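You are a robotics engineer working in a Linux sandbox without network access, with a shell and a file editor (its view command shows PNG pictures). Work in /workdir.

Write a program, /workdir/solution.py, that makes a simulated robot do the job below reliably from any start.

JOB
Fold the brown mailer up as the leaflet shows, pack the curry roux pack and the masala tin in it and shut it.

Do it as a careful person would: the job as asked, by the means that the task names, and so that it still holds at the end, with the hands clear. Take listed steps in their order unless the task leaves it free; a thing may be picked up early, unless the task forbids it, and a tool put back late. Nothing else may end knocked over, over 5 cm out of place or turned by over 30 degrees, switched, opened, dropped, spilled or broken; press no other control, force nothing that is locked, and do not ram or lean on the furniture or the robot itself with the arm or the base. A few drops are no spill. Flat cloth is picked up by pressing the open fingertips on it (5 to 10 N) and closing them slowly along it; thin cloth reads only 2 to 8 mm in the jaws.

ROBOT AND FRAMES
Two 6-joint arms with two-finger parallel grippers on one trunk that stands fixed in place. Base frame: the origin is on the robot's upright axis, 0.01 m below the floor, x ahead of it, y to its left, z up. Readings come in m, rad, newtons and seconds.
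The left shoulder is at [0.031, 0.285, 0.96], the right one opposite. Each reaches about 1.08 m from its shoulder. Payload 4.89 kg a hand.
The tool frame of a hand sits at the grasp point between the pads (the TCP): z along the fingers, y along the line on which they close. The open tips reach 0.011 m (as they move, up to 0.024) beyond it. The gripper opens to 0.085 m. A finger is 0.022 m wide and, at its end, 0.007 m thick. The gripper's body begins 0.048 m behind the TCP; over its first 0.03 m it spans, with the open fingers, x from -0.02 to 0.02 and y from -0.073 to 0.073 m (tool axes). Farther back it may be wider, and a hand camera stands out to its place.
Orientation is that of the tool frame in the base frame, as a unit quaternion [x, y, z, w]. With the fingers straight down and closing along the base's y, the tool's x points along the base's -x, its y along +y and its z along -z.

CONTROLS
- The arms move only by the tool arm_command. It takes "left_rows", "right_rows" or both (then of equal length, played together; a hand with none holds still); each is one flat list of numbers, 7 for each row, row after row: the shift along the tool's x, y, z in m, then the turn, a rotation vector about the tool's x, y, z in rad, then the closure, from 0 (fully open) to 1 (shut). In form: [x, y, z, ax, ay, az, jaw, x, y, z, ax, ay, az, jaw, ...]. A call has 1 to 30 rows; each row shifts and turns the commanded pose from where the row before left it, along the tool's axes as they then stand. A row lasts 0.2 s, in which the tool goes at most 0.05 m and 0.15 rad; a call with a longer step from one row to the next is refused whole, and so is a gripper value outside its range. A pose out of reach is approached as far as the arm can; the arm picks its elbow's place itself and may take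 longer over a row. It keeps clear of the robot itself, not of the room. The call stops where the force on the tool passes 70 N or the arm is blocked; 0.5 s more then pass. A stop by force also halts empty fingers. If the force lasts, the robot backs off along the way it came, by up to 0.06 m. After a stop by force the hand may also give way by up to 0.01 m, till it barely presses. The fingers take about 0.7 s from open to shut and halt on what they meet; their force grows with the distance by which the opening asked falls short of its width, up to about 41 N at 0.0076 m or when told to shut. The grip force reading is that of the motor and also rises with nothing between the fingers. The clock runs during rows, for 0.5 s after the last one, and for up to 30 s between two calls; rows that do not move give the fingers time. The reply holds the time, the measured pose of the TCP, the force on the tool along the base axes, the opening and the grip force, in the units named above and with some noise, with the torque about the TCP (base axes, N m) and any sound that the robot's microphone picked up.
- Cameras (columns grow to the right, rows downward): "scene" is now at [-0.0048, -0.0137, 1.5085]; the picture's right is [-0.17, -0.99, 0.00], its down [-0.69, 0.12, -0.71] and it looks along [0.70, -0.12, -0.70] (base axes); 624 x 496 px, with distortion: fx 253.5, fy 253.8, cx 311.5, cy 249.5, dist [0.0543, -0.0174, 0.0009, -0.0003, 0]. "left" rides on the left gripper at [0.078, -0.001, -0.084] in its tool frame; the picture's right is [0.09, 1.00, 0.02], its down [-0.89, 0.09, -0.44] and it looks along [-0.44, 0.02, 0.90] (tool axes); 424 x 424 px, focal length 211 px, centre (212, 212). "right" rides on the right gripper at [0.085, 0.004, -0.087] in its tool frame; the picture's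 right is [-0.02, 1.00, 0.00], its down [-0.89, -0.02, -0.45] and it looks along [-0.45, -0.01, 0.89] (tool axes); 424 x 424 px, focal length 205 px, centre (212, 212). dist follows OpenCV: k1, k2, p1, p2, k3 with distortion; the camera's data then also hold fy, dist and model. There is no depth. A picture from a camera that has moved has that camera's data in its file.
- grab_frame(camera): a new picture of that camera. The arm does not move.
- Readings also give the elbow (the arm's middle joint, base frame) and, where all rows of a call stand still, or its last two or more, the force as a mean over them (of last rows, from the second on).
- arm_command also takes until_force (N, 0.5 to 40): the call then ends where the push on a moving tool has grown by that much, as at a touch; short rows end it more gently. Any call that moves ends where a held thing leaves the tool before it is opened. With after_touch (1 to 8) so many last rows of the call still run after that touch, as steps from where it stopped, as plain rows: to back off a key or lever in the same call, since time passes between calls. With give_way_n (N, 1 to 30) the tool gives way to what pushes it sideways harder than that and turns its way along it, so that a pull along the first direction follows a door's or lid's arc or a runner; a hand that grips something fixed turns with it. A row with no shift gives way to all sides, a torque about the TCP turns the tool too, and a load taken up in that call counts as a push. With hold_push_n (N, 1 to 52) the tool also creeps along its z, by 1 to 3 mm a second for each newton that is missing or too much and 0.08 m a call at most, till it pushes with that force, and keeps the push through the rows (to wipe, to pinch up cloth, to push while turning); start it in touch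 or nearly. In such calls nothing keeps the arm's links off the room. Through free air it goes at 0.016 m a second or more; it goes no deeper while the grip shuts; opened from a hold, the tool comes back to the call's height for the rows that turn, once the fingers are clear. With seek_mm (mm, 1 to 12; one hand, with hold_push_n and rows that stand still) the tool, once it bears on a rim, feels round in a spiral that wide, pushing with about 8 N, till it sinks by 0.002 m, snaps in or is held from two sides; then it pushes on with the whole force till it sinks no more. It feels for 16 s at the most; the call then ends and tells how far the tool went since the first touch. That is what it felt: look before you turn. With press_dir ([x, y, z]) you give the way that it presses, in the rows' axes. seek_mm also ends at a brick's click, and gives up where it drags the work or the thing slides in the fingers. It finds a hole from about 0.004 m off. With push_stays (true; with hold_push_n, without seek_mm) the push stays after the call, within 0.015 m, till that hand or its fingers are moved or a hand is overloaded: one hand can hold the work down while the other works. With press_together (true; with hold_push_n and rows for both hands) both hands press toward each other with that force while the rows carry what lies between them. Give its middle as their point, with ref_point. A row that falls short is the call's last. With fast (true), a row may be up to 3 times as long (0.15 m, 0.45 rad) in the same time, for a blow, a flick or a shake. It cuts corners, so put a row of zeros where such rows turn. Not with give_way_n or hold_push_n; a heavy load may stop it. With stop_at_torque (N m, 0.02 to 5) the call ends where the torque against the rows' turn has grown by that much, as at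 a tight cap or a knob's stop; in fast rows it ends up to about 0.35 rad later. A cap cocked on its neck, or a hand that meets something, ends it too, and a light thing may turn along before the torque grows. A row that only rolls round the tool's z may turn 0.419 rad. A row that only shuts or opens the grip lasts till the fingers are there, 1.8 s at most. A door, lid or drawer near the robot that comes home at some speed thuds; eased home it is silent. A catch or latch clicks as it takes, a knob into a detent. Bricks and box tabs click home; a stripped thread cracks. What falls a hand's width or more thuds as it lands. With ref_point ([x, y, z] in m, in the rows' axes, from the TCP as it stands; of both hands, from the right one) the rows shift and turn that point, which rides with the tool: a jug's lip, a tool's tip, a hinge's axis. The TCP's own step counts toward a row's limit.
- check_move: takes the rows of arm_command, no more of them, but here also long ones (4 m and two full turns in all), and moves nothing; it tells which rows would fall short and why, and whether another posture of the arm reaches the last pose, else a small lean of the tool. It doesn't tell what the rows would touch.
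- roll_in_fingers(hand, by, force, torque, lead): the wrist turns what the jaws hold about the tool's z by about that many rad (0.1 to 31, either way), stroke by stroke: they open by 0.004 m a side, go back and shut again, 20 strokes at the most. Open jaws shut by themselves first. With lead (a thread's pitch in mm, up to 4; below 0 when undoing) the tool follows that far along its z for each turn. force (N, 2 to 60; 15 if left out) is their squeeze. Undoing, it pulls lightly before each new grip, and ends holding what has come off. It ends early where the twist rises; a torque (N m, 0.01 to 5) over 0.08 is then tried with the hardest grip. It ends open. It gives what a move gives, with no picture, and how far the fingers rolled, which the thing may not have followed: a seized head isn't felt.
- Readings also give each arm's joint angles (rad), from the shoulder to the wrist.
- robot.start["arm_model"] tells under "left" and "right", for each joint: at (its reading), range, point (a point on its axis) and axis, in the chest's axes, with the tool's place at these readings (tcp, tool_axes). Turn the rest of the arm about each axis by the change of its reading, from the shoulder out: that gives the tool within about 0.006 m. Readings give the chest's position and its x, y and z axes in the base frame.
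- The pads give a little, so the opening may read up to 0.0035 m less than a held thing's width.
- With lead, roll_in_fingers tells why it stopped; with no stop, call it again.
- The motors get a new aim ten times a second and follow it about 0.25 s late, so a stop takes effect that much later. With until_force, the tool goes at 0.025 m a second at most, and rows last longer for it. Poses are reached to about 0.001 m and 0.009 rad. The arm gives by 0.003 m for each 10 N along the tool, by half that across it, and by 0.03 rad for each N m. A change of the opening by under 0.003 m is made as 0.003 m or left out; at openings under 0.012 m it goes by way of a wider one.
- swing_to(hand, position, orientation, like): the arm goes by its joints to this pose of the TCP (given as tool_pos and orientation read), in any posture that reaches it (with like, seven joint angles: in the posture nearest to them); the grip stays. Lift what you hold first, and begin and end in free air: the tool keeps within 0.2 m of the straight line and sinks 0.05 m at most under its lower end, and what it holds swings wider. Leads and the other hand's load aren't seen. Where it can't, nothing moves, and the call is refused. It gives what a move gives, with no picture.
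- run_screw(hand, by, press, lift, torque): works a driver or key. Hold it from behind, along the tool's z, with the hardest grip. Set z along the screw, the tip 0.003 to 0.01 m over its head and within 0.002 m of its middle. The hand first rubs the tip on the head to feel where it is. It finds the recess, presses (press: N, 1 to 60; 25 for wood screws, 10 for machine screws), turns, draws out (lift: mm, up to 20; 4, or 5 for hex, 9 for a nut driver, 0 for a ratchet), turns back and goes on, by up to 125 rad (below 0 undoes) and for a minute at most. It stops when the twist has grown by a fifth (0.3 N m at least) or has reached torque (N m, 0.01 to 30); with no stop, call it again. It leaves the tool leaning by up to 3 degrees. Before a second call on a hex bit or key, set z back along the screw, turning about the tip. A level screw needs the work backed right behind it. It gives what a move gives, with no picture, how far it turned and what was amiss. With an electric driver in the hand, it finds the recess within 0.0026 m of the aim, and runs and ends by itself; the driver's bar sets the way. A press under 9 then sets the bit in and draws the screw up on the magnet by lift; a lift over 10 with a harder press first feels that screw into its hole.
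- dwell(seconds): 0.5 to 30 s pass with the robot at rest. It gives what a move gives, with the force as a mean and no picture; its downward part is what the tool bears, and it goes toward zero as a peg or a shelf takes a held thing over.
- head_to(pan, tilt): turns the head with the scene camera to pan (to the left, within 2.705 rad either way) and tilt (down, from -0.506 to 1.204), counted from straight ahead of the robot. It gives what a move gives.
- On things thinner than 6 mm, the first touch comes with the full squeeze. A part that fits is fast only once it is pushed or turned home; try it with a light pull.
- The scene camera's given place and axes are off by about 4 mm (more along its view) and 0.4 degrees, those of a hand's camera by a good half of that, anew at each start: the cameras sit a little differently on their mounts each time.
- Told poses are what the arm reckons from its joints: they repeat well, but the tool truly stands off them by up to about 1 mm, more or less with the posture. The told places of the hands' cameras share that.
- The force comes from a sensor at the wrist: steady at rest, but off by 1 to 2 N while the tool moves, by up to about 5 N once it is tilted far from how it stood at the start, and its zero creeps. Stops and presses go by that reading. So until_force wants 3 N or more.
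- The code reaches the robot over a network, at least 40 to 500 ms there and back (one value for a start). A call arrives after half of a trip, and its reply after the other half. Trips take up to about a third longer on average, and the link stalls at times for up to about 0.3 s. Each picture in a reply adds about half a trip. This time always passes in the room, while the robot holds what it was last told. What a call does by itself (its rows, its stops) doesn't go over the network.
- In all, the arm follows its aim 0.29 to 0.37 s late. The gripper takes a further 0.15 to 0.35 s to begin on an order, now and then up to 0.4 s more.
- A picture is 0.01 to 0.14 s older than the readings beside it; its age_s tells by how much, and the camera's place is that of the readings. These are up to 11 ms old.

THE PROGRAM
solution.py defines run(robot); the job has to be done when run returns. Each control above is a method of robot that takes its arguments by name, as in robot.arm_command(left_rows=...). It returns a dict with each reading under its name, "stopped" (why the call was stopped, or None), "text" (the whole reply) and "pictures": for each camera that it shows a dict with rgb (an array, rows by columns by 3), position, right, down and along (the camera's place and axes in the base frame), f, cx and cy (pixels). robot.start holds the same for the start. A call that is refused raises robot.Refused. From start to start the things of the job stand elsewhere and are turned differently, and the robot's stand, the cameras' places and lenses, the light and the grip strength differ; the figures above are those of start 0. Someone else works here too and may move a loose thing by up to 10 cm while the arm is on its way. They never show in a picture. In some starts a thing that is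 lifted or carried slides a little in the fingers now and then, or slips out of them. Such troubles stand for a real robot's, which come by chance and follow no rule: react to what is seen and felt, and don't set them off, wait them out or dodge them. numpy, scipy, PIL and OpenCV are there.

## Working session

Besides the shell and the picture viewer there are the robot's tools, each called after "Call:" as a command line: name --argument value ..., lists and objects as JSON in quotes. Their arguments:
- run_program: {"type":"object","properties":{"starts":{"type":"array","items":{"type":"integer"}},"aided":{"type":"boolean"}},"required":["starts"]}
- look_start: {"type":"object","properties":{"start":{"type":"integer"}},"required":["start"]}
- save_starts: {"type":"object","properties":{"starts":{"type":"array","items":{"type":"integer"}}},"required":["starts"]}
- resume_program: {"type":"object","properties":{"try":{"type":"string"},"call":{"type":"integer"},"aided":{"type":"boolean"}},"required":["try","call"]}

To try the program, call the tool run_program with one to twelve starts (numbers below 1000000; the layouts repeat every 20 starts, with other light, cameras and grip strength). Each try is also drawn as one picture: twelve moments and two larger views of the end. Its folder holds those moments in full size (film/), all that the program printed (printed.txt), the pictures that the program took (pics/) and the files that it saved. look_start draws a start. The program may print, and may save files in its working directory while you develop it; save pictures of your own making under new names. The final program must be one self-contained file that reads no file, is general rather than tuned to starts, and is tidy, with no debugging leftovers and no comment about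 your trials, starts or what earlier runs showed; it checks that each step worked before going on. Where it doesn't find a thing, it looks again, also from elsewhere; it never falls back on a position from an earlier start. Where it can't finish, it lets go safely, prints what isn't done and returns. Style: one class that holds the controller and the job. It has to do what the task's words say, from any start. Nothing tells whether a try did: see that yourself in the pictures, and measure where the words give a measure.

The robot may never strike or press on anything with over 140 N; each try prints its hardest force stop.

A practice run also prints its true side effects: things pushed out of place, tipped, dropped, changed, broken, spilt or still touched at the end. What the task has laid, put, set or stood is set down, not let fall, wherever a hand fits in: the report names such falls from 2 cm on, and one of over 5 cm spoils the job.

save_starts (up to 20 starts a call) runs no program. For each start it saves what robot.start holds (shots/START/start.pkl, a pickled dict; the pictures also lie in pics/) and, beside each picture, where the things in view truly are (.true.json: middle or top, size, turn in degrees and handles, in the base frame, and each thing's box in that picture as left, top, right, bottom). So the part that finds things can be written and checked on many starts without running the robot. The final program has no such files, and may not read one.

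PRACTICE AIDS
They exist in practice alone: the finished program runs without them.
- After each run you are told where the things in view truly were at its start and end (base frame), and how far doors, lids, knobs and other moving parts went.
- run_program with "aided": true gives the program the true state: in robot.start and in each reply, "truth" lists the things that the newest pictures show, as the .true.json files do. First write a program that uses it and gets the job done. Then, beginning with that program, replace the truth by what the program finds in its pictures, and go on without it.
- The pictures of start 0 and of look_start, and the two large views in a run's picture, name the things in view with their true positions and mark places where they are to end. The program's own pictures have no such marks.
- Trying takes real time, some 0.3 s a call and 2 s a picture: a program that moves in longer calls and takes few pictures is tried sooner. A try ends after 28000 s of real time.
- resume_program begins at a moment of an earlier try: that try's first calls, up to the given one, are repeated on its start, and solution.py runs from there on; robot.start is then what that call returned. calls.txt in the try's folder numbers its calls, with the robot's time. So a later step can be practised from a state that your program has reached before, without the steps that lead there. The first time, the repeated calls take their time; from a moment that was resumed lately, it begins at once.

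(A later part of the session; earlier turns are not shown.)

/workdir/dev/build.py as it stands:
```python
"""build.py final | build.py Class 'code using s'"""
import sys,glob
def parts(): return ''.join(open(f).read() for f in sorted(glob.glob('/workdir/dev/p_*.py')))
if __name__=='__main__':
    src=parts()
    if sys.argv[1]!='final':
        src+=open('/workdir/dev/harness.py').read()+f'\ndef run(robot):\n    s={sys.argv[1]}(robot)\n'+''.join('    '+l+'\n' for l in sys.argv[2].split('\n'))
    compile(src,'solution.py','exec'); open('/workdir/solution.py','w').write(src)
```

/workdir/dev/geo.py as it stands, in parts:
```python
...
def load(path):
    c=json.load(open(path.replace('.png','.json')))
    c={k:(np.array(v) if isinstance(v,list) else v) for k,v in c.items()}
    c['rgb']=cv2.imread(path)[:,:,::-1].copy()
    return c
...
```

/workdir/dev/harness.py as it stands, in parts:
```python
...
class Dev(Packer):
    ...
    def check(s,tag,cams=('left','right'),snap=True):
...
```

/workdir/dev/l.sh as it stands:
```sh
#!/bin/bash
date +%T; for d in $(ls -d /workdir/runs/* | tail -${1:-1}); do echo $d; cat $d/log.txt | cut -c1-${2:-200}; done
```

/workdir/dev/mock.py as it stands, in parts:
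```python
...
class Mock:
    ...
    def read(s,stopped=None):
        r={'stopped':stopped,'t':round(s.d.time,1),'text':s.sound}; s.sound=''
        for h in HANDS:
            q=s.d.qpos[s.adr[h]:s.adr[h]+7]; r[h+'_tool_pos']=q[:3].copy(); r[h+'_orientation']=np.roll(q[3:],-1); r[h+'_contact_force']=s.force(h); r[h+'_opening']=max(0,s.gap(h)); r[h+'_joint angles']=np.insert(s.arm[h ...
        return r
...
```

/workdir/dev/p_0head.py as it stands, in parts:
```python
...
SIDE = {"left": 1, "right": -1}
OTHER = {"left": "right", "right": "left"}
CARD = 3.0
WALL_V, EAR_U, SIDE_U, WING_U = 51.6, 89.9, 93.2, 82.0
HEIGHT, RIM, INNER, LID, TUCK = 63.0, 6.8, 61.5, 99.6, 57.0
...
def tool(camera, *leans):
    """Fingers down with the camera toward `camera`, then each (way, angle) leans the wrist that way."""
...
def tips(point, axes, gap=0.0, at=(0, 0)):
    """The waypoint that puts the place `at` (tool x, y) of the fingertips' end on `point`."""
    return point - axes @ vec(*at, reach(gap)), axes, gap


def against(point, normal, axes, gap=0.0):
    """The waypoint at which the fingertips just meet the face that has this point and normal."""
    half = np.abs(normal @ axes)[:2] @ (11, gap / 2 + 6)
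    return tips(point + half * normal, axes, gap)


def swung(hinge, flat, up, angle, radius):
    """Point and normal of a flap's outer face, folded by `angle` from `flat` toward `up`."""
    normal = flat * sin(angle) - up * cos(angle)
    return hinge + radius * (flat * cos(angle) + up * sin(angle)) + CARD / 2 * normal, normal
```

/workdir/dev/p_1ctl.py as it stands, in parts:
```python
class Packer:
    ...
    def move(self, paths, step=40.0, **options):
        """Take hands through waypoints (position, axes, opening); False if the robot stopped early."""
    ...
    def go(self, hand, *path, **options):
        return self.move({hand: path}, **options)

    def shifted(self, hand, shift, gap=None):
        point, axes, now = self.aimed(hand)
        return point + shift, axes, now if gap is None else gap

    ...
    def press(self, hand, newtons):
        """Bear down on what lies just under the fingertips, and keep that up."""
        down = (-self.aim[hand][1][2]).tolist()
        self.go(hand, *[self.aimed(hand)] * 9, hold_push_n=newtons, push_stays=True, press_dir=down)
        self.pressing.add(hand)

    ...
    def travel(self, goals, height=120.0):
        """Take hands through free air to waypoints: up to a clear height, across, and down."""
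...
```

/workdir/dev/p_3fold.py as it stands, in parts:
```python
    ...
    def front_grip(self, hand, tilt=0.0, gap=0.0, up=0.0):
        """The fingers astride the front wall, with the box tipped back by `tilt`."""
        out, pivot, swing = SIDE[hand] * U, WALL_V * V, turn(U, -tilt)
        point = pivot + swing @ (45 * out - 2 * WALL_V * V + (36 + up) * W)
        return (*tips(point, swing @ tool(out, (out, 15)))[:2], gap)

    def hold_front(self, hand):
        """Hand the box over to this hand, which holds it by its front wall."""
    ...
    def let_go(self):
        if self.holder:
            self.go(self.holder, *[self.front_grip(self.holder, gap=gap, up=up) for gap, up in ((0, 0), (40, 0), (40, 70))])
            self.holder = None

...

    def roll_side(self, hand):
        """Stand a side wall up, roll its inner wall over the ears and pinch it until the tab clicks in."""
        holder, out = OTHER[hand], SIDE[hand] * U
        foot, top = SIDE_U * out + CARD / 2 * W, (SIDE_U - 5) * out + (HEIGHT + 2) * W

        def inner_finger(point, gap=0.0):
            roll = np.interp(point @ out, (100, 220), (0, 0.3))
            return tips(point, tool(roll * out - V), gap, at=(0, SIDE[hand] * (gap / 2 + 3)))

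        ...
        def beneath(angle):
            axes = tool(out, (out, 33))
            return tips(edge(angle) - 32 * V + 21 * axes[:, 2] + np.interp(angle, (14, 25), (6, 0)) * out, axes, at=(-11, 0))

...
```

```bash
cd /workdir && cat dev/mock.py dev/sim.py dev/c.py; ls runs; sh dev/l.sh | grep -v astray | tail -40
```

```text
"""Rough rehearsal model of my own (geometry measured from pictures)."""
import numpy as np, mujoco, cv2, pickle, collections
from scipy.spatial.transform import Rotation as Rot
HANDS=('left','right')
def mir(p,s): return [(s*a,b) for a,b in p]
def rect(a,b,c,d): return [(a,c),(b,c),(b,d),(a,d)]
PAN={'base':(None,None,None,rect(-93.2,93.2,-51.6,51.6),0)}
PAN['front wall']=('base',(0,-51.6),(-1,0),rect(-89.9,89.9,-114,-51.6),180)
PAN['back wall']=('base',(0,51.6),(1,0),rect(-89.9,89.9,51.6,114.6),180)
PAN['lid']=('back wall',(0,114.6),(1,0),rect(-82,82,114.6,214.2),164)
PAN['tuck flap']=('lid',(0,214.2),(1,0),[(-79,214.2),(79,214.2),(79,252),(73,265),(60,271),(-60,271),(-73,265),(-79,252)],158)
for n,s in(('left',-1),('right',1)):
    for w,t in(('front',-1),('back',1)):
        PAN[f'{n} {w} ear']=(w+' wall',(s*89.9,t*83.8),(0,-s),[(s*a,t*b) for a,b in[(89.9,55),(133,55),(137,59),(137,97),(112,111),(89.9,112.6)]],58)
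    PAN[n+' outer wall']=('base',(s*93.2,0),(0,-s),mir(rect(93.2,156.2,-53.1,53.1),s),103)
    PAN[n+' wall top']=(n+' outer wall',(s*156.2,0),(0,-s),mir(rect(156.2,163,-49,49),s),98)
    PAN[n+' inner wall']=(n+' wall top',(s*163,0),(0,-s),mir([(163,-49),(224.2,-46),(224.2,46),(163,49)],s),98)
    PAN[n+' lid wing']=('lid',(s*82,163),(0,-s),mir([(82,117),(92,118),(105,124),(120,138),(137,160),(137,189),(82,208)],s),91)
def rest_of(t): return np.sign(t)*np.interp(abs(t),[0,10,15,56,90,130,180],[0,0,2,26,46,68,95])
def yield_of(t): return np.interp(abs(t),[0,10,20,45,75,180],[0,.2,.29,.28,.17,.17])/180
def xml(c,yaw,mu,edge):
    f=lambda *a:' '.join(f'{x/1000:.5f}' for x in a)
    meshes=[]
    def mesh(n,pts): meshes.append(f'<mesh name="{n}" vertex="{f(*np.ravel(pts))}"/>'); return f'type="mesh" mesh="{n}"'
    def body(n):
        par,piv,ax,poly,L=PAN[n]
        s=f'<body name="{n}" '+(f'pos="{c[0]} {c[1]} {c[2]+.0015}" euler="0 0 {yaw}"><freejoint/>' if not par else f'><joint name="{n}" pos="{f(*piv,0)}" axis="{ax[0]} {ax[1]} 0" damping="0.004" armature="0.00005" stiffness="1" range="-90 178"/>')
        s+=f'<geom name="{n}" {mesh(n,[(a,b,z) for a,b in poly for z in(-1.5,1.5)])} density="170" friction="0.35" rgba=".75 .57 .36 1"/>'
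        if 'inner' in n: s+=f'<site name="{n}" pos="{f(np.sign(piv[0])*225.8,0,0)}"/>'
        if not par: s+='<site name="left" pos="-.0864 0 0"/><site name="right" pos=".0864 0 0"/>'
        return s+''.join(body(k) for k in PAN if PAN[k][0]==n)+'</body>'
    def grip(h,bit):
        cc=f'contype="{bit}" conaffinity="{7-bit}" friction="{mu}" rgba=".3 .3 .33 1"'
        s=f'<body name="{h}" gravcomp="1"><inertial pos="0 0 0" mass="1" diaginertia=".005 .005 .005"/>'+''.join(f'<joint name="{h}{i}" type="slide" axis="{a}" stiffness="3000" damping="110"/>' for i,a in enumerate(('1 0 0','0 1 0','0 0 1')))
        s+=f'<joint name="{h}r" type="ball" stiffness="60" damping="1.1"/><geom name="{h} body" type="cylinder" fromto="0 0 -.09 0 0 -.185" size=".0385" {cc}/><geom name="{h} wrist" type="cylinder" fromto="0 0 -.185 0 0 -.3" size=".048" {cc}/>'
        s+=f'<geom name="{h} palm" {mesh(h+"palm",[(a*x,b*y,z) for x,y,z in((20,30,-60),(21,42,-78),(32,42,-95)) for a in(1,-1) for b in(1,-1)])} {cc}/>'
        s+=f'<geom name="{h} camera" type="box" pos=".087 0 -.094" euler="0 -26 0" size=".021 .021 .012" {cc}/><geom name="{h} bracket" type="capsule" fromto=".085 0 -.105 .035 0 -.14" size=".007" {cc}/>'
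        for g in(1,-1):
            n=f'{h} {"+" if g>0 else "-"}'; I='<inertial pos="0 0 0" mass=".02" diaginertia=".0005 .0005 .0005"/>'
            s+=f'<body pos="{f(0,g*13.2,-77.5)}" gravcomp="1">{I}<joint name="{n}a" axis="{g} 0 0" damping=".2" armature=".005"/><geom name="{n}link" {mesh(n+"l",[(x,g*(y+e*4.6),z-e*3.9) for x in(-18,18) for y,z in((0,0),(40,48)) for e in(1,-1)])} {cc}/>'
            s+=f'<body pos="{f(0,g*37,44)}" gravcomp="1">{I}<joint name="{n}b" axis="{-g} 0 0" armature=".005"/><geom name="{n}pad" {mesh(n+"p",[(x,g*y,z) for x in(-11,11) for y,z in((-7.7,7),(-7.7,44.2),(-1.4,44.2),(1.5,25),(3,7))])} {cc}/>'
            s+=f'<geom name="{n}follower" {mesh(n+"f",[(x,g*y,z) for x in(-13,13) for y,z in((-6,-3),(-7,7),(6,8),(23,-2),(22,-11))])} {cc}/></body></body>'
            s+=f'<body pos="{f(0,g*30.6,-83.5)}" gravcomp="1">{I}<joint name="{n}c" axis="{g} 0 0" armature=".001"/><geom name="{n}coupler" {mesh(n+"c",[(x,g*y,z) for x in(-13,13) for y,z in((26,-8),(36,-9),(43,46),(32,47))])} {cc}/></body>'
        return s+'</body>'
    w=body('base')+grip('left',2)+grip('right',4)
    eq=''.join(f'<joint joint1="{h} {k}" joint2="{h} +a" solref=".004 1" solimp=".99 .999 .001"/>' for h in HANDS for k in('+b','+c','-a','-b','-c'))
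    eq+=''.join(f'<connect name="{h}" site1="{h}" site2="{h} inner wall" active="false" solref=".01 1"/>' for h in HANDS)
    act=''.join(f'<position joint="{h} +a" kp="70" forcerange="-4.6 4.6"/>' for h in HANDS)
    return f'<mujoco><option timestep=".002" integrator="implicitfast" cone="elliptic" impratio="100"><flag multiccd="enable"/></option><default><geom solref=".005 1" solimp=".98 .998 .0005"/></default><asset>{"".join(meshes)}</asset><worldbody><geom name="table" type="box" pos="{edge+.35} 0 {c[2]-.01}" size=".35 .7 .01" friction=".35" rgba=".5 .55 .58 1"/>{w}</worldbody><equality>{eq}</equality><actuator>{act}</actuator></mujoco>'
class Arm:
    def __init__(s,m):
        i=[0,1,3,4,5,6]; s.q0=np.array(m['at'])[i]; s.q=s.q0.copy(); s.P=np.array(m['point'])[i]+[0,0,.96]; s.X=np.array(m['axis'])[i]; s.lim=np.array(m['range'])[i]
        s.t=np.array(m['tcp'])+[0,0,.96]; s.T=np.array(m['tool_axes']).T
    def fk(s,q):
        R=np.eye(3); t=np.zeros(3); P=[];X=[]
        for p,x,r in zip(s.P,s.X,Rot.from_rotvec(s.X*(q-s.q0)[:,None]).as_matrix()):
            P.append(R@p+t); X.append(R@x); t=t+R@(p-r@p); R=R@r
        return R@s.t+t,R@s.T,np.array(P),np.array(X)
    def ik(s,p,R):
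        for _ in range(12):
            t,T,P,X=s.fk(s.q); e=np.r_[p-t,.3*Rot.from_matrix(R@T.T).as_rotvec()]
            if np.linalg.norm(e)<3e-4: break
            J=np.r_[np.cross(X,t-P).T,.3*X.T]; s.q=np.clip(s.q+np.clip(np.linalg.solve(J.T@J+1e-4*np.eye(6),J.T@e),-.2,.2),s.lim[:,0],s.lim[:,1])
        z=T[:,2]; w3=t-z*.242
        s.pts=np.r_[[t-z*d for d in(.11,.15,.2,.24,.27)],np.linspace(w3,P[4]+(P[4]-w3)*.3,5),np.linspace(P[4],P[3],4)]
        return np.linalg.norm(e)
class Mock:
    class Refused(Exception): pass
    def __init__(s,c=(.80,0,.741),yaw=90,mu=.7,stiff=1.,keep=1.,verbose=True,edge=None):
        s.edge=edge or c[0]-.115; s.m=mujoco.MjModel.from_xml_string(xml(c,yaw,mu,s.edge)); s.d=mujoco.MjData(s.m); s.z=c[2]; s.stiff=stiff; s.keep=keep; s.verbose=verbose
        st=pickle.load(open('/workdir/shots/7/start.pkl','rb')); s.arm={h:Arm(st['arm_model'][h]) for h in HANDS}
        s.aim={h:[np.array(st[h+'_tool_pos']),Rot.from_quat(st[h+'_orientation']),0.] for h in HANDS}; s.jaw={h:0. for h in HANDS}
        s.adr={h:s.m.joint(h+'0').qposadr[0] for h in HANDS}; s.names=[n for n in PAN if n!='base']
        s.j=np.array([s.m.joint(n).id for n in s.names]); s.qa=s.m.jnt_qposadr[s.j]; s.L=np.array([PAN[n][4] for n in s.names]); s.top=np.full(16,10.); s.set=np.zeros(16); s.dt=.02
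        s.stay=set(); s.touch=collections.defaultdict(float); s.warn={}; s.shots=[]; s.sound=''
        for h in HANDS: s.put(h,*s.aim[h][:2]); s.d.qpos[s.adr[h]:s.adr[h]+7]=s.m.qpos_spring[s.adr[h]:s.adr[h]+7]
        s.gn=[s.m.geom(i).name for i in range(s.m.ngeom)]; s.own={h:s.m.body_rootid==s.m.body(h).id for h in HANDS}
        mujoco.mj_forward(s.m,s.d); s.tick(); s.start=s.read(); s.start['arm_model']=st['arm_model']
    def put(s,h,p,R): s.m.qpos_spring[s.adr[h]:s.adr[h]+7]=np.r_[p,np.roll(R.as_quat(),1)]
    def force(s,h):
        mujoco.mj_rnePostConstraint(s.m,s.d); return s.d.cfrc_ext[s.own[h],3:].sum(0)
    def tick(s):
        s.top=np.maximum(s.top,np.degrees(s.d.qpos[s.qa])); s.set=r=np.maximum(rest_of(s.top)*s.keep,s.set+np.maximum(0,.6*s.keep*np.degrees(s.d.qpos[s.qa])-s.set)*s.dt/6)
        s.m.qpos_spring[s.qa]=np.radians(r); s.m.jnt_stiffness[s.j]=s.stiff*yield_of(s.top)*s.L/np.radians(s.top-rest_of(s.top))
        for i,h in enumerate(HANDS):
            s.jaw[h]+=np.clip(s.aim[h][2]-s.jaw[h],-.028,.028); g=85*(1-s.jaw[h])-(5 if s.jaw[h]>.995 and s.gap(h)>.001 else 0)
            s.d.ctrl[i]=np.arcsin(37/57.5)-np.arcsin((37-(85-g)/2)/57.5)
            e=s.m.equality(h).id
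            if not s.d.eq_active[e] and np.linalg.norm(s.d.site(h).xpos-s.d.site(h+' inner wall').xpos)<.002: s.d.eq_active[e]=1; s.sound='click'; s.warn[h+' CLICK']=1
        mujoco.mj_step(s.m,s.d,10)
    def note(s):
        f=np.zeros(6); now=collections.defaultdict(float)
        for i,(a,b) in enumerate(s.d.contact.geom):
            a,b=sorted((a,b))
            if a==0 and s.gn[b] in PAN: continue
            mujoco.mj_contactForce(s.m,s.d,i,f); now[s.gn[b]+'|'+s.gn[a]]+=f[0]
        for k,v in now.items(): s.touch[k]=max(s.touch[k],v)
    def gap(s,h): return (85-2*(37-57.5*np.sin(np.arcsin(37/57.5)-s.d.joint(h+' +a').qpos[0])))/1000
    def read(s,stopped=None):
        r={'stopped':stopped,'t':round(s.d.time,1),'text':s.sound}; s.sound=''
        for h in HANDS:
            q=s.d.qpos[s.adr[h]:s.adr[h]+7]; r[h+'_tool_pos']=q[:3].copy(); r[h+'_orientation']=np.roll(q[3:],-1); r[h+'_contact_force']=s.force(h); r[h+'_opening']=max(0,s.gap(h)); r[h+'_joint angles']=np.insert(s.arm[h].q,2,0)
        return r
    def arm_command(s,left_rows=None,right_rows=None,until_force=None,hold_push_n=None,push_stays=False,press_dir=(0,0,1)):
        rows={h:np.reshape(r,(-1,7)) for h,r in(('left',left_rows),('right',right_rows)) if r is not None}; F0={h:s.force(h) for h in rows}; stop=None
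        s.stay-=set(rows)
        for k in range(len(next(iter(rows.values())))):
            a0={h:list(s.aim[h]) for h in rows}; n=10
            for h in rows:
                r=rows[h][k]; assert np.linalg.norm(r[:3])<=.0501 and (np.linalg.norm(r[3:6])<=.1501 or np.linalg.norm(r[3:5])<1e-6)
                if until_force: n=max(n,int(np.linalg.norm(r[:3])/.025/.02))
                if not r[:6].any(): n=max(n,int(abs(r[6]-s.jaw[h])/.028)+2)
            for i in range(1,n+1):
                for h in rows:
                    r=rows[h][k]
                    if hold_push_n:
                        d=a0[h][1].apply(press_dir); a0[h][0]=a0[h][0]+d*np.clip((hold_push_n+s.force(h)@d)*.0015,-.025,.025)*.02
                    s.aim[h]=[a0[h][0]+a0[h][1].apply(r[:3])*i/n,a0[h][1]*Rot.from_rotvec(r[3:6]*i/n),r[6]]; s.put(h,*s.aim[h][:2])
                s.tick()
                if until_force and any(np.linalg.norm(s.force(h)-F0[h])>until_force for h in rows): stop='force'; break
            s.note()
            for h in HANDS:
                if h in rows or not hasattr(s.arm[h],'pts'):
                    e=s.arm[h].ik(s.aim[h][0],s.aim[h][1].as_matrix())
                    if e>.001: s.warn[h+' UNREACHED']=max(s.warn.get(h+' UNREACHED',0),round(e*1000)); s.warn[h+' q']=s.arm[h].q.round(2).tolist()
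                    lo=round((s.arm[h].pts[:,2].min()-s.z)*1000)
                    if lo<70: s.warn[h+' LOW']=min(s.warn.get(h+' LOW',99),lo)
            dist=round(1000*np.linalg.norm(s.arm['left'].pts[:,None]-s.arm['right'].pts,axis=2).min()); s.warn['arms']=min(s.warn.get('arms',999),dist)
            if stop: break
        if stop:
            for h in rows: s.aim[h][0]=s.d.qpos[s.adr[h]:s.adr[h]+3].copy(); s.put(h,*s.aim[h][:2])
        if push_stays: s.stay|=set(rows)
        for _ in range(12): s.tick()
        s.note(); return s.read(stop)
    def preset(s,tops):
        for n,t in tops.items():
            i=s.names.index(n); s.top[i]=t; s.set[i]=.595*t*s.keep; s.d.qpos[s.qa[i]]=np.radians(s.set[i])
        for _ in range(20): s.tick()
    def dwell(s,seconds):
        s.dt=seconds/25
        for _ in range(25): s.tick()
        s.dt=.02; return s.read()
    def grab_frame(s,camera):
        b=s.d.body('base'); R=b.xmat.reshape(3,3)
        T=[{'name':'brown mailer','centre':b.xpos.tolist(),'yaw':np.degrees(np.arctan2(R[1,0],R[0,0])),'tilt':round(np.degrees(np.arccos(min(1,R[2,2])))),'foot_top_z':[s.z,0]}]
        T+=[{'name':'brown mailer '+n,'centre':s.d.geom(n).xpos.tolist(),'pivot':s.d.xanchor[j].tolist(),'now':np.degrees(s.d.qpos[a])} for n,j,a in zip(s.names,s.j,s.qa)]
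        return {'truth':T,'pictures':{}}
    def report(s):
        sh=lambda k:k.replace('left ','l').replace('right ','r').replace('front ','F').replace('back ','B').replace(' wall','')
        t=' '.join(f'{sh(k)}:{v:.0f}' for k,v in sorted(s.touch.items()) if v>.3)+f' {s.warn}'; s.touch.clear(); s.warn={}; return t
    def snap(s,tag='',az=-150,el=30,size=(400,300),span=.55):
        c=s.d.body('base').xpos+[0,0,.07]; a,e=np.radians([az,el]); n=np.array([np.cos(a)*np.cos(e),np.sin(a)*np.cos(e),np.sin(e)]); r=np.array([-np.sin(a),np.cos(a),0]); u=np.cross(n,r)
        from scipy.spatial import ConvexHull
        w,h=size; k=w/span; X,Y=np.meshgrid(np.arange(w),np.arange(h)); Z=np.full((h,w),-1e9); g=np.zeros((h,w),int); im=np.full((h,w,3),150,np.uint8); M=np.c_[r,-u,n]
        for i in range(1,s.m.ngeom):
            t=s.m.geom_type[i]; z=s.m.geom_size[i]
            if t==7: j=s.m.geom_dataid[i]; P=s.m.mesh_vert[s.m.mesh_vertadr[j]:][:s.m.mesh_vertnum[j]]
            elif t==6: P=np.array([(a,b,e) for a in(1,-1) for b in(1,-1) for e in(1,-1)])*z
            else: P=np.array([(z[0]*np.cos(a),z[0]*np.sin(a),e*z[1]) for a in np.arange(12)*np.pi/6 for e in(1,-1)])
            P=(P@s.d.geom_xmat[i].reshape(3,3).T+s.d.geom_xpos[i]-c)@M*k+[w/2,h/2,0]; H=ConvexHull(P)
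            for f,q in zip(H.simplices,H.equations):
                if q[2]<.02: continue
                m=np.zeros((h,w),np.uint8); cv2.fillConvexPoly(m,np.round(P[f,:2]*16).astype(np.int32),1,8,4); yy,xx=np.nonzero(m)
                d=np.clip(-(q[0]*xx+q[1]*yy+q[3])/q[2],P[f,2].min(),P[f,2].max()); ok=d>Z[yy,xx]; yy,xx=yy[ok],xx[ok]; Z[yy,xx]=d[ok]; g[yy,xx]=i
                im[yy,xx]=(s.m.geom_rgba[i,2::-1]*(.7+.55*abs(M@q[:3]@[-.45,-.3,.84]))*255).clip(0,255)
        im[(g!=np.roll(g,1,0))|(g!=np.roll(g,1,1))]//=2; cv2.putText(im,tag,(3,14),0,.45,(0,255,255)); s.shots.append(im)
    def save(s,cols=4):
        if s.shots:
            ims=s.shots+[0*s.shots[0]]*(-len(s.shots)%cols); cv2.imwrite('/workdir/pics/m.png',np.vstack([np.hstack(ims[k:k+cols]) for k in range(0,len(ims),cols)]))
if __name__=='__main__':
    import time
    r=Mock(); t=time.time(); print(r.arm_command(left_rows=[-.005,-.012,.006,0,0,0,1]*30,right_rows=[-.003,.003,.006,0,0,0,0]*30)); print(time.time()-t,r.report()); r.snap(); r.snap(az=180,el=5); r.save(2)
"""sim.py from_state to_state 'code' : rehearse in the mock"""
import sys,pickle,os; sys.path.insert(0,'/workdir/dev')
import build; from mock import Mock
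exec(compile(build.parts()+open('/workdir/dev/harness.py').read(),'parts','exec'))
os.makedirs('/workdir/states',exist_ok=True)
r=eval(f'Mock({sys.argv[1][1:]})') if sys.argv[1][0]=='-' else pickle.load(open(f'/workdir/states/{sys.argv[1]}.pkl','rb'))
r.start.update(r.read()); r.shots=[]; s=Aided(r); s.locate(); s.edge=(1000*r.edge*U,U); s.spot=s.edge[0]
for h in HANDS: s.aim[h]=(r.aim[h][0]*1000,r.aim[h][1].as_matrix()); s.gap[h]=85*(1-r.aim[h][2])
s.pressing=set(r.stay)
try: exec(sys.argv[3])
finally: r.save()
if sys.argv[2]!='-': r.shots=[]; pickle.dump(r,open(f'/workdir/states/{sys.argv[2]}.pkl','wb'))
"""c.py run cols size n[:cam] ... -> pics/a.png from chk pickles"""
import sys,glob,pickle,cv2,numpy as np
run=sorted(glob.glob(f'/workdir/runs/{sys.argv[1] if sys.argv[1]!="-" else ""}*'))[-1]; cols,size=int(sys.argv[2]),int(sys.argv[3]); ims=[]
for a in sys.argv[4:]:
    n,*c=a.split(':'); d=pickle.load(open(f'{run}/chk_{int(n):03d}.pkl','rb'))
    for k,p in d['pics'].items():
        if not c or k[0] in c[0]:
            im=cv2.resize(p['rgb'][:,:,::-1],(size,size),interpolation=cv2.INTER_CUBIC).copy(); cv2.putText(im,d['tag']+' '+k,(3,14),0,.45,(0,255,255)); ims.append(im)
ims+=[0*ims[0]]*(-len(ims)%cols); cv2.imwrite('/workdir/pics/a.png',np.vstack([np.hstack(ims[k:k+cols]) for k in range(0,len(ims),cols)]))
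002_start0
003_start7
004_start7
005_start7
006_start7
007_start7
008_start17
008_start6
008_start7
009_start17
009_start6
010_start6
011_start6
012_start6
013_start6
014_start6
015_start6
016_start6
017_start6
018_start6
019_start6
020_start6
021_start7
022_start7
13:39:17
/workdir/runs/022_start7
    frame [752.6  76.5 741. ] -85.84992067639357
    shove left [-97.4 -75.6  -0. ] [-2.9  2.   7.7]
[13.9] 1 shoved:  | [-5.2 12.2  1. ] yaw 4 tilt 0 Fl [ 0.2  0.2 -0.6] Fr [ 0.4 -0.3 -0.8] gaps 0.0 0.0
[47.7] 2 front over: F=149 lfe=-36 rfe=-36 | [-1.   2.9  1. ] yaw -1 tilt 0 Fl [ 0.8 -0.1 10.8] Fr [ 0.1 -3.3 30. ] gaps 0.0 0.0
[54.4] 3 front rest: F=89 lfe=-18 rfe=-18 | [-1.   2.9  1. ] yaw -1 tilt 0 Fl [0.3 1.5 0.3] Fr [-0.1 -3.2 30.7] gaps 0.0 0.0
    carried [-0.5  0.4  0. ] 2.9
[76.5] 4 carried:  | [-2.8  0.1  1. ] yaw 0 tilt 0 Fl [ 0.1 -0.3 -0.6] Fr [-0.3  0.  -0.1] gaps 0.0 50.4
[124.5] 5 back over: F=80 B=152 lbe=-42 rbe=-42 lid=-2 tuck=1 | [-0.4 -0.3  1. ] yaw 0 tilt 0 Fl [-0.2  0.2 11.5] Fr [-2.9  7.9 29.8] gaps 0.0 0.0
[163.5] 6 ear over: F=90 B=78 rbe=157 lid=0 | [-1.3  0.6  1. ] yaw 0 tilt 0 Fl [-0.3 -0.4 -0.7] Fr [-1.3  0.1  4.8] gaps 0.0 3.2
[190.3] 7 ear over: rfe=168 lbe=-22 rbe=94 | [-1.3 -0.4  1. ] yaw 0 tilt 0 Fl [-0.7  1.  -0.6] Fr [-2.7 -0.8  4.6] gaps 0.0 2.9
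[224.7] 8 ear over: rfe=100 lbe=160 lw=-2 | [ 1.  -0.3  1. ] yaw 0 tilt 0 Fl [ 1.  -0.2  4.9] Fr [-1.2 -1.5 -2.7] gaps 3.2 0.0
[250.5] 9 ear over: lfe=166 lbe=96 | [ 1.  -1.3  1. ] yaw 0 tilt 0 Fl [-0.6 -0.6  4.5] Fr [-2.   0.3 -2.3] gaps 2.9 0.0
[288.3] 10 outer up: B=91 lfe=99 lbe=89 LO=86 LT=6 LI=5 lid=1 | [-0.  -1.3  1. ] yaw 0 tilt 0 Fl [-0.9 -0.5  4.5] Fr [-1.1  0.7  0.5] gaps 2.9 0.0
[302.8] 11 rim set: lbe=90 LO=89 LT=79 LI=6 lid=3 | [5.  1.7 1. ] yaw -3 tilt 0 Fl [7.8 0.6 4.5] Fr [-11.7   0.1  12.2] gaps 3.5 0.0
[308.8] 12 inner level: F=91 LO=82 LT=88 RO=1 lid=2 | [7.  0.7 3. ] yaw -5 tilt 1 Fl [ 3.9 -2.6  4.6] Fr [-3.2  0.1  3. ] gaps 4.5 65.9
[312.2] 13 inner down: B=84 lfe=97 lbe=88 LO=83 LT=53 LI=76 lid=18 | [8.  0.7 1. ] yaw -4 tilt 0 Fl [ 4.5 -2.7  1.7] Fr [ 1.7 -2.5 41.7] gaps 4.0 37.6
[316.6] 14 pinched: F=89 B=74 lfe=90 lbe=90 LO=90 LT=57 LI=122 lid=14 | [4.  4.7 1. ] yaw -3 tilt 0 Fl [-0.9  5.7  2.2] Fr [ 6.3 -0.4 25.5] gaps 3.2 9.6
[319.8] 15 side done: lbe=86 LO=52 LT=46 LI=65 | [ 2.  -0.3  1. ] yaw 0 tilt 0 Fl [ 0.9 -0.3  2.7] Fr [-0.1  0.6  0.2] gaps 2.9 30.1
[363.3] 16 outer up: RO=86 RT=6 RI=6 rw=84 | [-0.2  0.2  1. ] yaw 0 tilt 0 Fl [ 2.9 -0.6 -1.4] Fr [-1.7  0.9  7.5] gaps 0.0 3.2
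[377.8] 17 rim set: rbe=98 RO=89 RT=77 RI=21 rw=46 | [-0.2 -0.8  1. ] yaw 0 tilt 0 Fl [0.3 1.1 9.1] Fr [-2.2  0.2  6.4] gaps 0.0 2.9
[383.8] 18 inner level: rbe=94 RO=84 RT=75 RI=17 | [-0.2 -0.8  1. ] yaw 0 tilt 0 Fl [-0.   0.4  0.9] Fr [-2.3  0.5  7.1] gaps 66.4 2.9
[387.8] 19 inner down: rfe=95 rbe=89 RO=88 RT=64 RI=84 | [-0.2 -0.8  1. ] yaw -1 tilt 0 Fl [-0.5 -0.4  1.1] Fr [-1.4  0.4  7.2] gaps 35.5 2.9
[391.8] 20 pinched: rfe=90 rbe=90 RO=90 RT=58 RI=121 | [ 0.8 -0.8  1. ] yaw -1 tilt 0 Fl [2.5 0.7 2.5] Fr [-0.9  0.7  6.8] gaps 9.1 2.9
[394.0] 21 side done: rbe=85 RO=52 RT=43 RI=66 | [ 0.8 -0.8  1. ] yaw -1 tilt 0 Fl [ 0.1  0.2 -0.8] Fr [-1.2  0.6  7.5] gaps 30.4 2.9
[396.4] 22 box: lid=13 | [0.8 1.2 1. ] yaw 0 tilt 0 Fl [ 0.2 -0.1 -0.6] Fr [-0.6 -0.  -0.7] gaps 30.4 40.0
```

```bash
cd /workdir && python3 -c "
import json
d=json.load(open('shots/0/pics/000_scene.true.json'))
for t in d['things']: print(json.dumps(t))
" | cut -c1-420
```

```text
{"name": "brown mailer", "centre": [0.708, 0.024, 0.751], "size": [0.186, 0.103, 0.003], "yaw": -97.0, "tilt": 0, "foot_top_z": [0.75, 0.753], "box": [247, 251, 295, 272]}
{"name": "curry roux pack", "centre": [0.942, 0.215, 0.759], "size": [0.121, 0.057, 0.017], "yaw": -31.0, "tilt": 0, "foot_top_z": [0.75, 0.767], "box": [216, 217, 240, 239]}
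{"name": "brown mailer inside", "top": [0.712, 0.024, 0.753], "size": [0.142, 0.076], "yaw": -97.0}
{"name": "masala tin", "centre": [0.789, -0.364, 0.759], "size": [0.058, 0.058, 0.018], "yaw": -104.0, "tilt": 0, "foot_top_z": [0.75, 0.768], "box": [353, 230, 366, 242]}
{"name": "brown mailer left front ear", "centre": [0.64, 0.146, 0.751], "handles": [[0.646, 0.162, 0.751]], "moves": "turns", "axis": [0.99, -0.12, 0.0], "pivot": [0.635, 0.124, 0.751], "now": -0.0, "shut_open": [90.0, 0.0], "box": [234, 272, 248, 284]}
{"name": "brown mailer front wall", "centre": [0.625, 0.034, 0.751], "moves": "turns", "axis": [0.12, 0.99, 0.0], "pivot": [0.656, 0.03, 0.751], "now": 0.0, "shut_open": [90.0, 0.0], "box": [246, 269, 295, 285]}
{"name": "brown mailer right front ear", "centre": [0.613, -0.078, 0.751], "handles": [[0.615, -0.095, 0.751]], "moves": "turns", "axis": [-0.99, 0.12, 0.0], "pivot": [0.614, -0.055, 0.751], "now": -0.0, "shut_open": [90.0, 0.0], "box": [294, 270, 307, 282]}
{"name": "brown mailer left outer wall", "centre": [0.722, 0.148, 0.751], "moves": "turns", "axis": [0.99, -0.12, 0.0], "pivot": [0.719, 0.117, 0.751], "now": -0.0, "shut_open": [90.0, 0.0], "box": [231, 252, 250, 272]}
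{"name": "brown mailer left wall top", "centre": [0.727, 0.183, 0.751], "moves": "turns", "axis": [0.99, -0.12, 0.0], "pivot": [0.726, 0.179, 0.751], "now": -0.0, "shut_open": [90.0, 0.0], "box": [229, 253, 235, 272]}
{"name": "brown mailer right inner wall", "centre": [0.685, -0.168, 0.751], "handles": [[0.682, -0.191, 0.751]], "moves": "turns", "axis": [-0.99, 0.12, 0.0], "pivot": [0.688, -0.138, 0.751], "now": -0.0, "shut_open": [90.0, 0.0], "box": [311, 250, 329, 268]}
{"name": "brown mailer left inner wall", "centre": [0.731, 0.217, 0.751], "handles": [[0.733, 0.24, 0.751]], "moves": "turns", "axis": [0.99, -0.12, 0.0], "pivot": [0.727, 0.186, 0.751], "now": -0.0, "shut_open": [90.0, 0.0], "box": [213, 253, 233, 272]}
{"name": "brown mailer right wall top", "centre": [0.689, -0.134, 0.751], "moves": "turns", "axis": [-0.99, 0.12, 0.0], "pivot": [0.689, -0.131, 0.751], "now": -0.0, "shut_open": [90.0, 0.0], "box": [311, 251, 313, 268]}
{"name": "brown mailer right outer wall", "centre": [0.693, -0.1, 0.751], "moves": "turns", "axis": [-0.99, 0.12, 0.0], "pivot": [0.696, -0.068, 0.751], "now": -0.0, "shut_open": [90.0, 0.0], "box": [295, 250, 311, 270]}
{"name": "brown mailer left back ear", "centre": [0.802, 0.126, 0.751], "handles": [[0.8, 0.144, 0.751]], "moves": "turns", "axis": [0.99, -0.12, 0.0], "pivot": [0.801, 0.104, 0.751], "now": 0.0, "shut_open": [90.0, 0.0], "box": [240, 242, 253, 253]}
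{"name": "brown mailer right back ear", "centre": [0.775, -0.097, 0.751], "handles": [[0.769, -0.113, 0.751]], "moves": "turns", "axis": [-0.99, 0.12, 0.0], "pivot": [0.78, -0.075, 0.751], "now": 0.0, "shut_open": [90.0, 0.0], "box": [294, 241, 306, 250]}
{"name": "brown mailer back wall", "centre": [0.79, 0.014, 0.751], "moves": "turns", "axis": [-0.12, -0.99, 0.0], "pivot": [0.759, 0.018, 0.751], "now": -0.0, "shut_open": [90.0, 0.0], "box": [251, 241, 295, 252]}
```

```bash
cd /workdir && python3 dev/c.py 022 3 480 11 12 14 17 19 20; cat runs/022_start7/calls.txt | tail -100 | cut -c1-110; python3 -c "
import json
d=json.load(open('shots/0/pics/000_left.true.json'))
for t in d['things']: print(json.dumps(t))
" | cut -c1-330 | grep -i "lid\|tuck"
```

```text
40 124.5 s dwell
41 124.7 s grab_frame
42 124.9 s grab_frame
43 129.6 s arm_command
44 131.5 s arm_command
45 133.1 s arm_command
46 138.2 s arm_command
47 139.2 s arm_command
48 139.3 s grab_frame
49 139.5 s grab_frame
50 142.8 s arm_command
51 146.2 s arm_command
52 152.8 s arm_command
53 163.5 s dwell
54 163.6 s grab_frame
55 166.3 s arm_command
56 167.5 s arm_command
57 172.1 s arm_command
58 173.0 s arm_command
59 179.6 s arm_command
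60 190.3 s dwell
61 190.4 s grab_frame
62 193.1 s arm_command
63 194.3 s arm_command
64 196.5 s arm_command
65 200.1 s arm_command
66 200.2 s grab_frame
67 200.4 s grab_frame
68 204.1 s arm_command
69 207.5 s arm_command
70 214.0 s arm_command
71 224.7 s dwell
72 224.8 s grab_frame
73 227.5 s arm_command
74 228.7 s arm_command
75 233.3 s arm_command
76 239.9 s arm_command
77 250.5 s dwell
78 250.7 s grab_frame
79 253.3 s arm_command
80 254.5 s arm_command
81 257.7 s arm_command
82 258.7 s arm_command
83 260.9 s arm_command
84 262.6 s arm_command
85 265.1 s arm_command
86 269.8 s arm_command
87 272.9 s arm_command
88 279.7 s arm_command
89 280.7 s arm_command
90 284.5 s arm_command
91 288.3 s arm_command
92 288.5 s grab_frame
93 294.1 s arm_command
94 302.8 s dwell
95 302.9 s grab_frame
96 305.6 s arm_command
97 308.8 s arm_command
98 308.9 s grab_frame
99 312.2 s arm_command
100 312.3 s grab_frame
101 314.8 s arm_command
102 316.6 s arm_command
103 316.8 s grab_frame
104 319.8 s arm_command
105 319.9 s grab_frame
106 322.2 s arm_command
107 326.2 s arm_command
108 327.2 s arm_command
109 327.3 s grab_frame
110 327.6 s grab_frame
111 331.4 s arm_command
112 333.7 s arm_command
113 335.9 s arm_command
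114 337.7 s arm_command
115 340.1 s arm_command
116 344.9 s arm_command
117 347.9 s arm_command
118 354.7 s arm_command
119 356.6 s arm_command
120 359.6 s arm_command
121 363.3 s arm_command
122 363.5 s grab_frame
123 369.2 s arm_command
124 377.8 s dwell
125 378.0 s grab_frame
126 380.6 s arm_command
127 383.8 s arm_command
128 383.9 s grab_frame
129 387.8 s arm_command
130 388.0 s grab_frame
131 389.8 s arm_command
132 391.8 s arm_command
133 392.0 s grab_frame
134 394.0 s arm_command
135 394.2 s grab_frame
136 396.4 s arm_command
137 396.6 s grab_frame
138 396.8 s grab_frame
139 397.1 s grab_frame
```

View /workdir/pics/a.png

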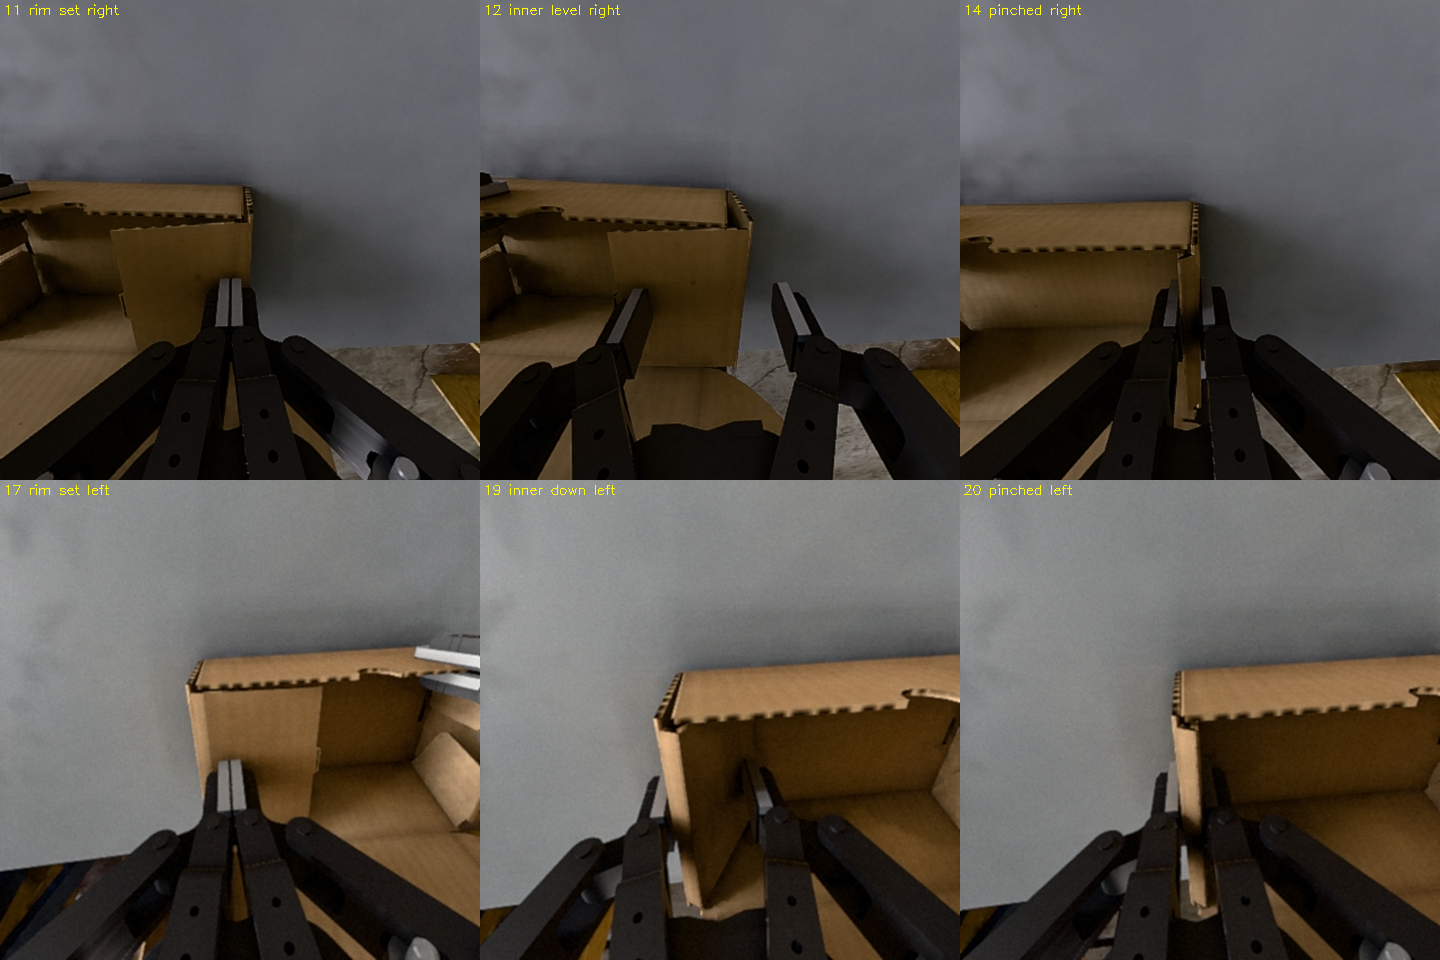

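```bash
cd /workdir
python3 - <<'EOF'
s=open('dev/p_3fold.py').read()
i=s.index('    def roll_side')
s=s[:i]+'''    def beneath(self, hand, angle):
        """The fingertips under the free end of a side's panels, which stand up by `angle`."""
        out = SIDE[hand] * U
        axes = tool(out, (out, 33))
        edge = swung(SIDE_U * out - 25 * V + CARD / 2 * W, out, W, angle, HEIGHT + RIM + INNER - 1)[0]
        return tips(edge + 21 * axes[:, 2] + np.interp(angle, (14, 25), (6, 0)) * out, axes, at=(-11, 0))

    def lift_side(self, hand):
        """Tip the box back so that a finger gets under the side's panels, and crease their foot."""
        holder, out = OTHER[hand], SIDE[hand] * U
        if self.holder != holder:
            self.hold_front(holder)
        point, axes, _ = self.beneath(hand, 14)
        self.travel({hand: (point + 35 * out - 7 * V, axes, 0)}, height=70)
        self.go(holder, *[self.front_grip(holder, a) for a in np.linspace(0, 22, 7)])
        self.go(hand, (point - 7 * V, axes, 0), step=8)
        self.move({hand: [self.beneath(hand, a) for a in np.linspace(14, 20, 8)],
                   holder: [self.front_grip(holder, a) for a in np.linspace(22, 0, 7)] + [self.front_grip(holder, up=-4)]})
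        self.go(hand, *[self.beneath(hand, a) for a in (*range(20, 80, 5), *range(80, 24, -11))])
        self.go(hand, self.shifted(hand, 30 * out))

    def square_back(self, hand):
        """Nudge the back wall upright, so that its ears' corners clear the side's rim."""
        out = SIDE[hand] * U
        self.go(hand, *[against(*swung(across * out + WALL_V * V, V, W, angle, 150), tool(out, (out, 25), (V, 25)))
                        for angle, across in ((90, 240), (60, 200), (60, 40), (75, 40), (88, 40), (97, 40), (97, 40),
                                              (80, 40), (70, 40), (70, 200), (90, 240))], step=25)

    def roll_side(self, hand):
        """Stand a side wall up, hold its rim flat, and push the inner wall down till its tab clicks in."""
        other, out = OTHER[hand], SIDE[hand] * U
        top = SIDE_U * out + (HEIGHT + CARD / 2) * W

        def over(angle, radius):
            lean = np.interp(angle, (30, 90), (33, 0))
            return tips(swung(top - 25 * V, W, -out, angle, radius)[0], tool(out, (out, lean)), at=(-11, 0))

        def inside(angle):
            return against(*swung(top - RIM * out - 12 * V, -out, -W, angle, np.interp(angle, (0, 90), (45, 38))),
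                           tool(-out, (-out, 35)))

        point, axes, _ = self.beneath(hand, 25)
        self.go(hand, (point + 30 * out, axes, 0), *[self.beneath(hand, a) for a in range(25, 71, 5)])
        self.go(hand, *[over(a, 45) for a in (*range(-10, 91, 10), 70, 50, 30)], step=8)
        self.check("rim creased", (hand,))
        self.go(hand, *[over(a, 22) for a in range(20, 91, 10)], step=8)
        self.check("rim level", (hand,))
        self.press(hand, 20)
        self.check("rim pressed", (hand,))
        self.let_go()
        self.travel({other: inside(-12)}, height=90)
        self.go(other, *map(inside, range(-10, 61, 5)))
        self.check("inner 60", (other,))
        self.go(other, *map(inside, range(60, 96, 3)))
        self.check("inner 93", (other,))
        if getattr(self, "STOP", 0): return
        self.go(other, inside(70), inside(40), inside(-12))
        self.travel({hand: self.shifted(hand, 60 * W + 40 * out)}, height=0)
        self.check("side done", (hand,))
'''
open('dev/p_3fold.py','w').write(s)
EOF
python3 dev/sim.py - b2 'r.preset({"front wall":151,"back wall":151}); r.preset({f"{a} {b} ear":163 for a in("left","right") for b in("front","back")}); s.locate(); s.check("x"); s.lift_side("right"); s.check("lifted"); s.square_back("right"); s.check("sq"); s.roll_side("right")' | grep -v astray
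```

```text
[0.0] x: F=90 B=90 lfe=97 rfe=97 lbe=97 rbe=97 | [ 0.  -0.   1.5] yaw 0 tilt 0 Fl [0. 0. 0.] Fr [0. 0. 0.] gaps 85.0 85.0
         {}
[16.8] lifted: LO=37 LT=2 LI=2 | [2.  0.1 1.7] yaw 0 tilt 0 Fl [ 1.6 -0.   6.6] Fr [0. 0. 0.] gaps 2.7 0.0
        l+pad|Fwall:55 l-pad|Fwall:53 r+pad|linner:3 r-pad|linner:5 {'arms': 275}
[24.9] sq:  | [ 1.8 -0.   1.7] yaw 0 tilt 0 Fl [ 1.  -0.   6.2] Fr [0. 0. 0.] gaps 2.6 0.0
        l+pad|Fwall:41 l-pad|Fwall:40 lBear|base:1 r-pad|lid:1 rBear|base:1 {'arms': 237}
[32.8] rim creased: LO=70 LT=58 LI=8 | [2.1 0.1 1.6] yaw 0 tilt 0 Fl [1.4 0.  5.7] Fr [-0.3 -0.4  0.5] gaps 2.6 2.6
        l+pad|Fwall:41 l-pad|Fwall:41 louter|lBear:3 louter|lFear:3 r+pad|linner:4 r-pad|linner:2 {'arms': 147}
[35.0] rim level: LO=68 LT=94 LI=13 | [2.1 0.1 1.6] yaw 0 tilt 0 Fl [1.3 0.1 5.4] Fr [-0.   1.1  2. ] gaps 2.6 0.0
        l+pad|Fwall:40 l-pad|Fwall:40 r+pad|linner:2 r-pad|linner:1 {'arms': 168}
[37.1] rim pressed: lfe=103 lbe=108 LT=88 LI=22 | [ 1.8 -0.3  1.5] yaw 0 tilt 0 Fl [ 2.6 -1.3  0.7] Fr [ 1.8 -2.2 18.7] gaps 2.6 0.3
        l+pad|Fwall:46 l-pad|Fwall:42 linner|lBear:17 linner|lFear:15 r+pad|linner:11 r-pad|linner:10 {'arms': 167}
[43.6] inner 60: lfe=92 rfe=107 lbe=97 LT=79 LI=34 lid=-1 | [-2.4 -1.8  1.5] yaw 0 tilt 0 Fl [ 8.3 -1.7  9.9] Fr [-5.8 -4.2 19.1] gaps 0.0 0.0
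        l+pad|Fwall:42 l+pad|linner:6 l-coupler|lid:1 l-pad|Fwall:40 l-pad|linner:7 lcamera|rFear:10 linner|lBear:21 linner|lFear:18 r+pad|linner:13 r-pad|linner:9 {'arms': 111}
[46.2] inner 93: F=92 B=89 lfe=89 rfe=117 lbe=88 LO=67 LT=76 LI=38 lid=0 | [-11.4  -2.2   1.5] yaw 0 tilt 0 Fl [22.  -2.7 20.1] Fr [-11.5  -3.   17.5] gaps 0.0 0.0
        l+pad|linner:12 l-coupler|lid:3 l-pad|linner:9 lcamera|rFear:21 linner|Fwall:4 linner|lBear:13 linner|lFear:17 r+pad|linner:11 r-pad|linner:10 {'arms': 100}
[49.7] side done: F=90 B=90 lfe=97 rfe=97 lbe=97 LO=48 LT=51 LI=19 | [ 4.9 -0.2  1.6] yaw 2 tilt 0 Fl [-0. -0.  0.] Fr [0. 0. 0.] gaps 0.0 0.0
        lcamera|rFear:13 linner|Fwall:2 linner|lBear:9 linner|lFear:15 r+pad|linner:9 r-pad|linner:8 {'arms': 108}
```

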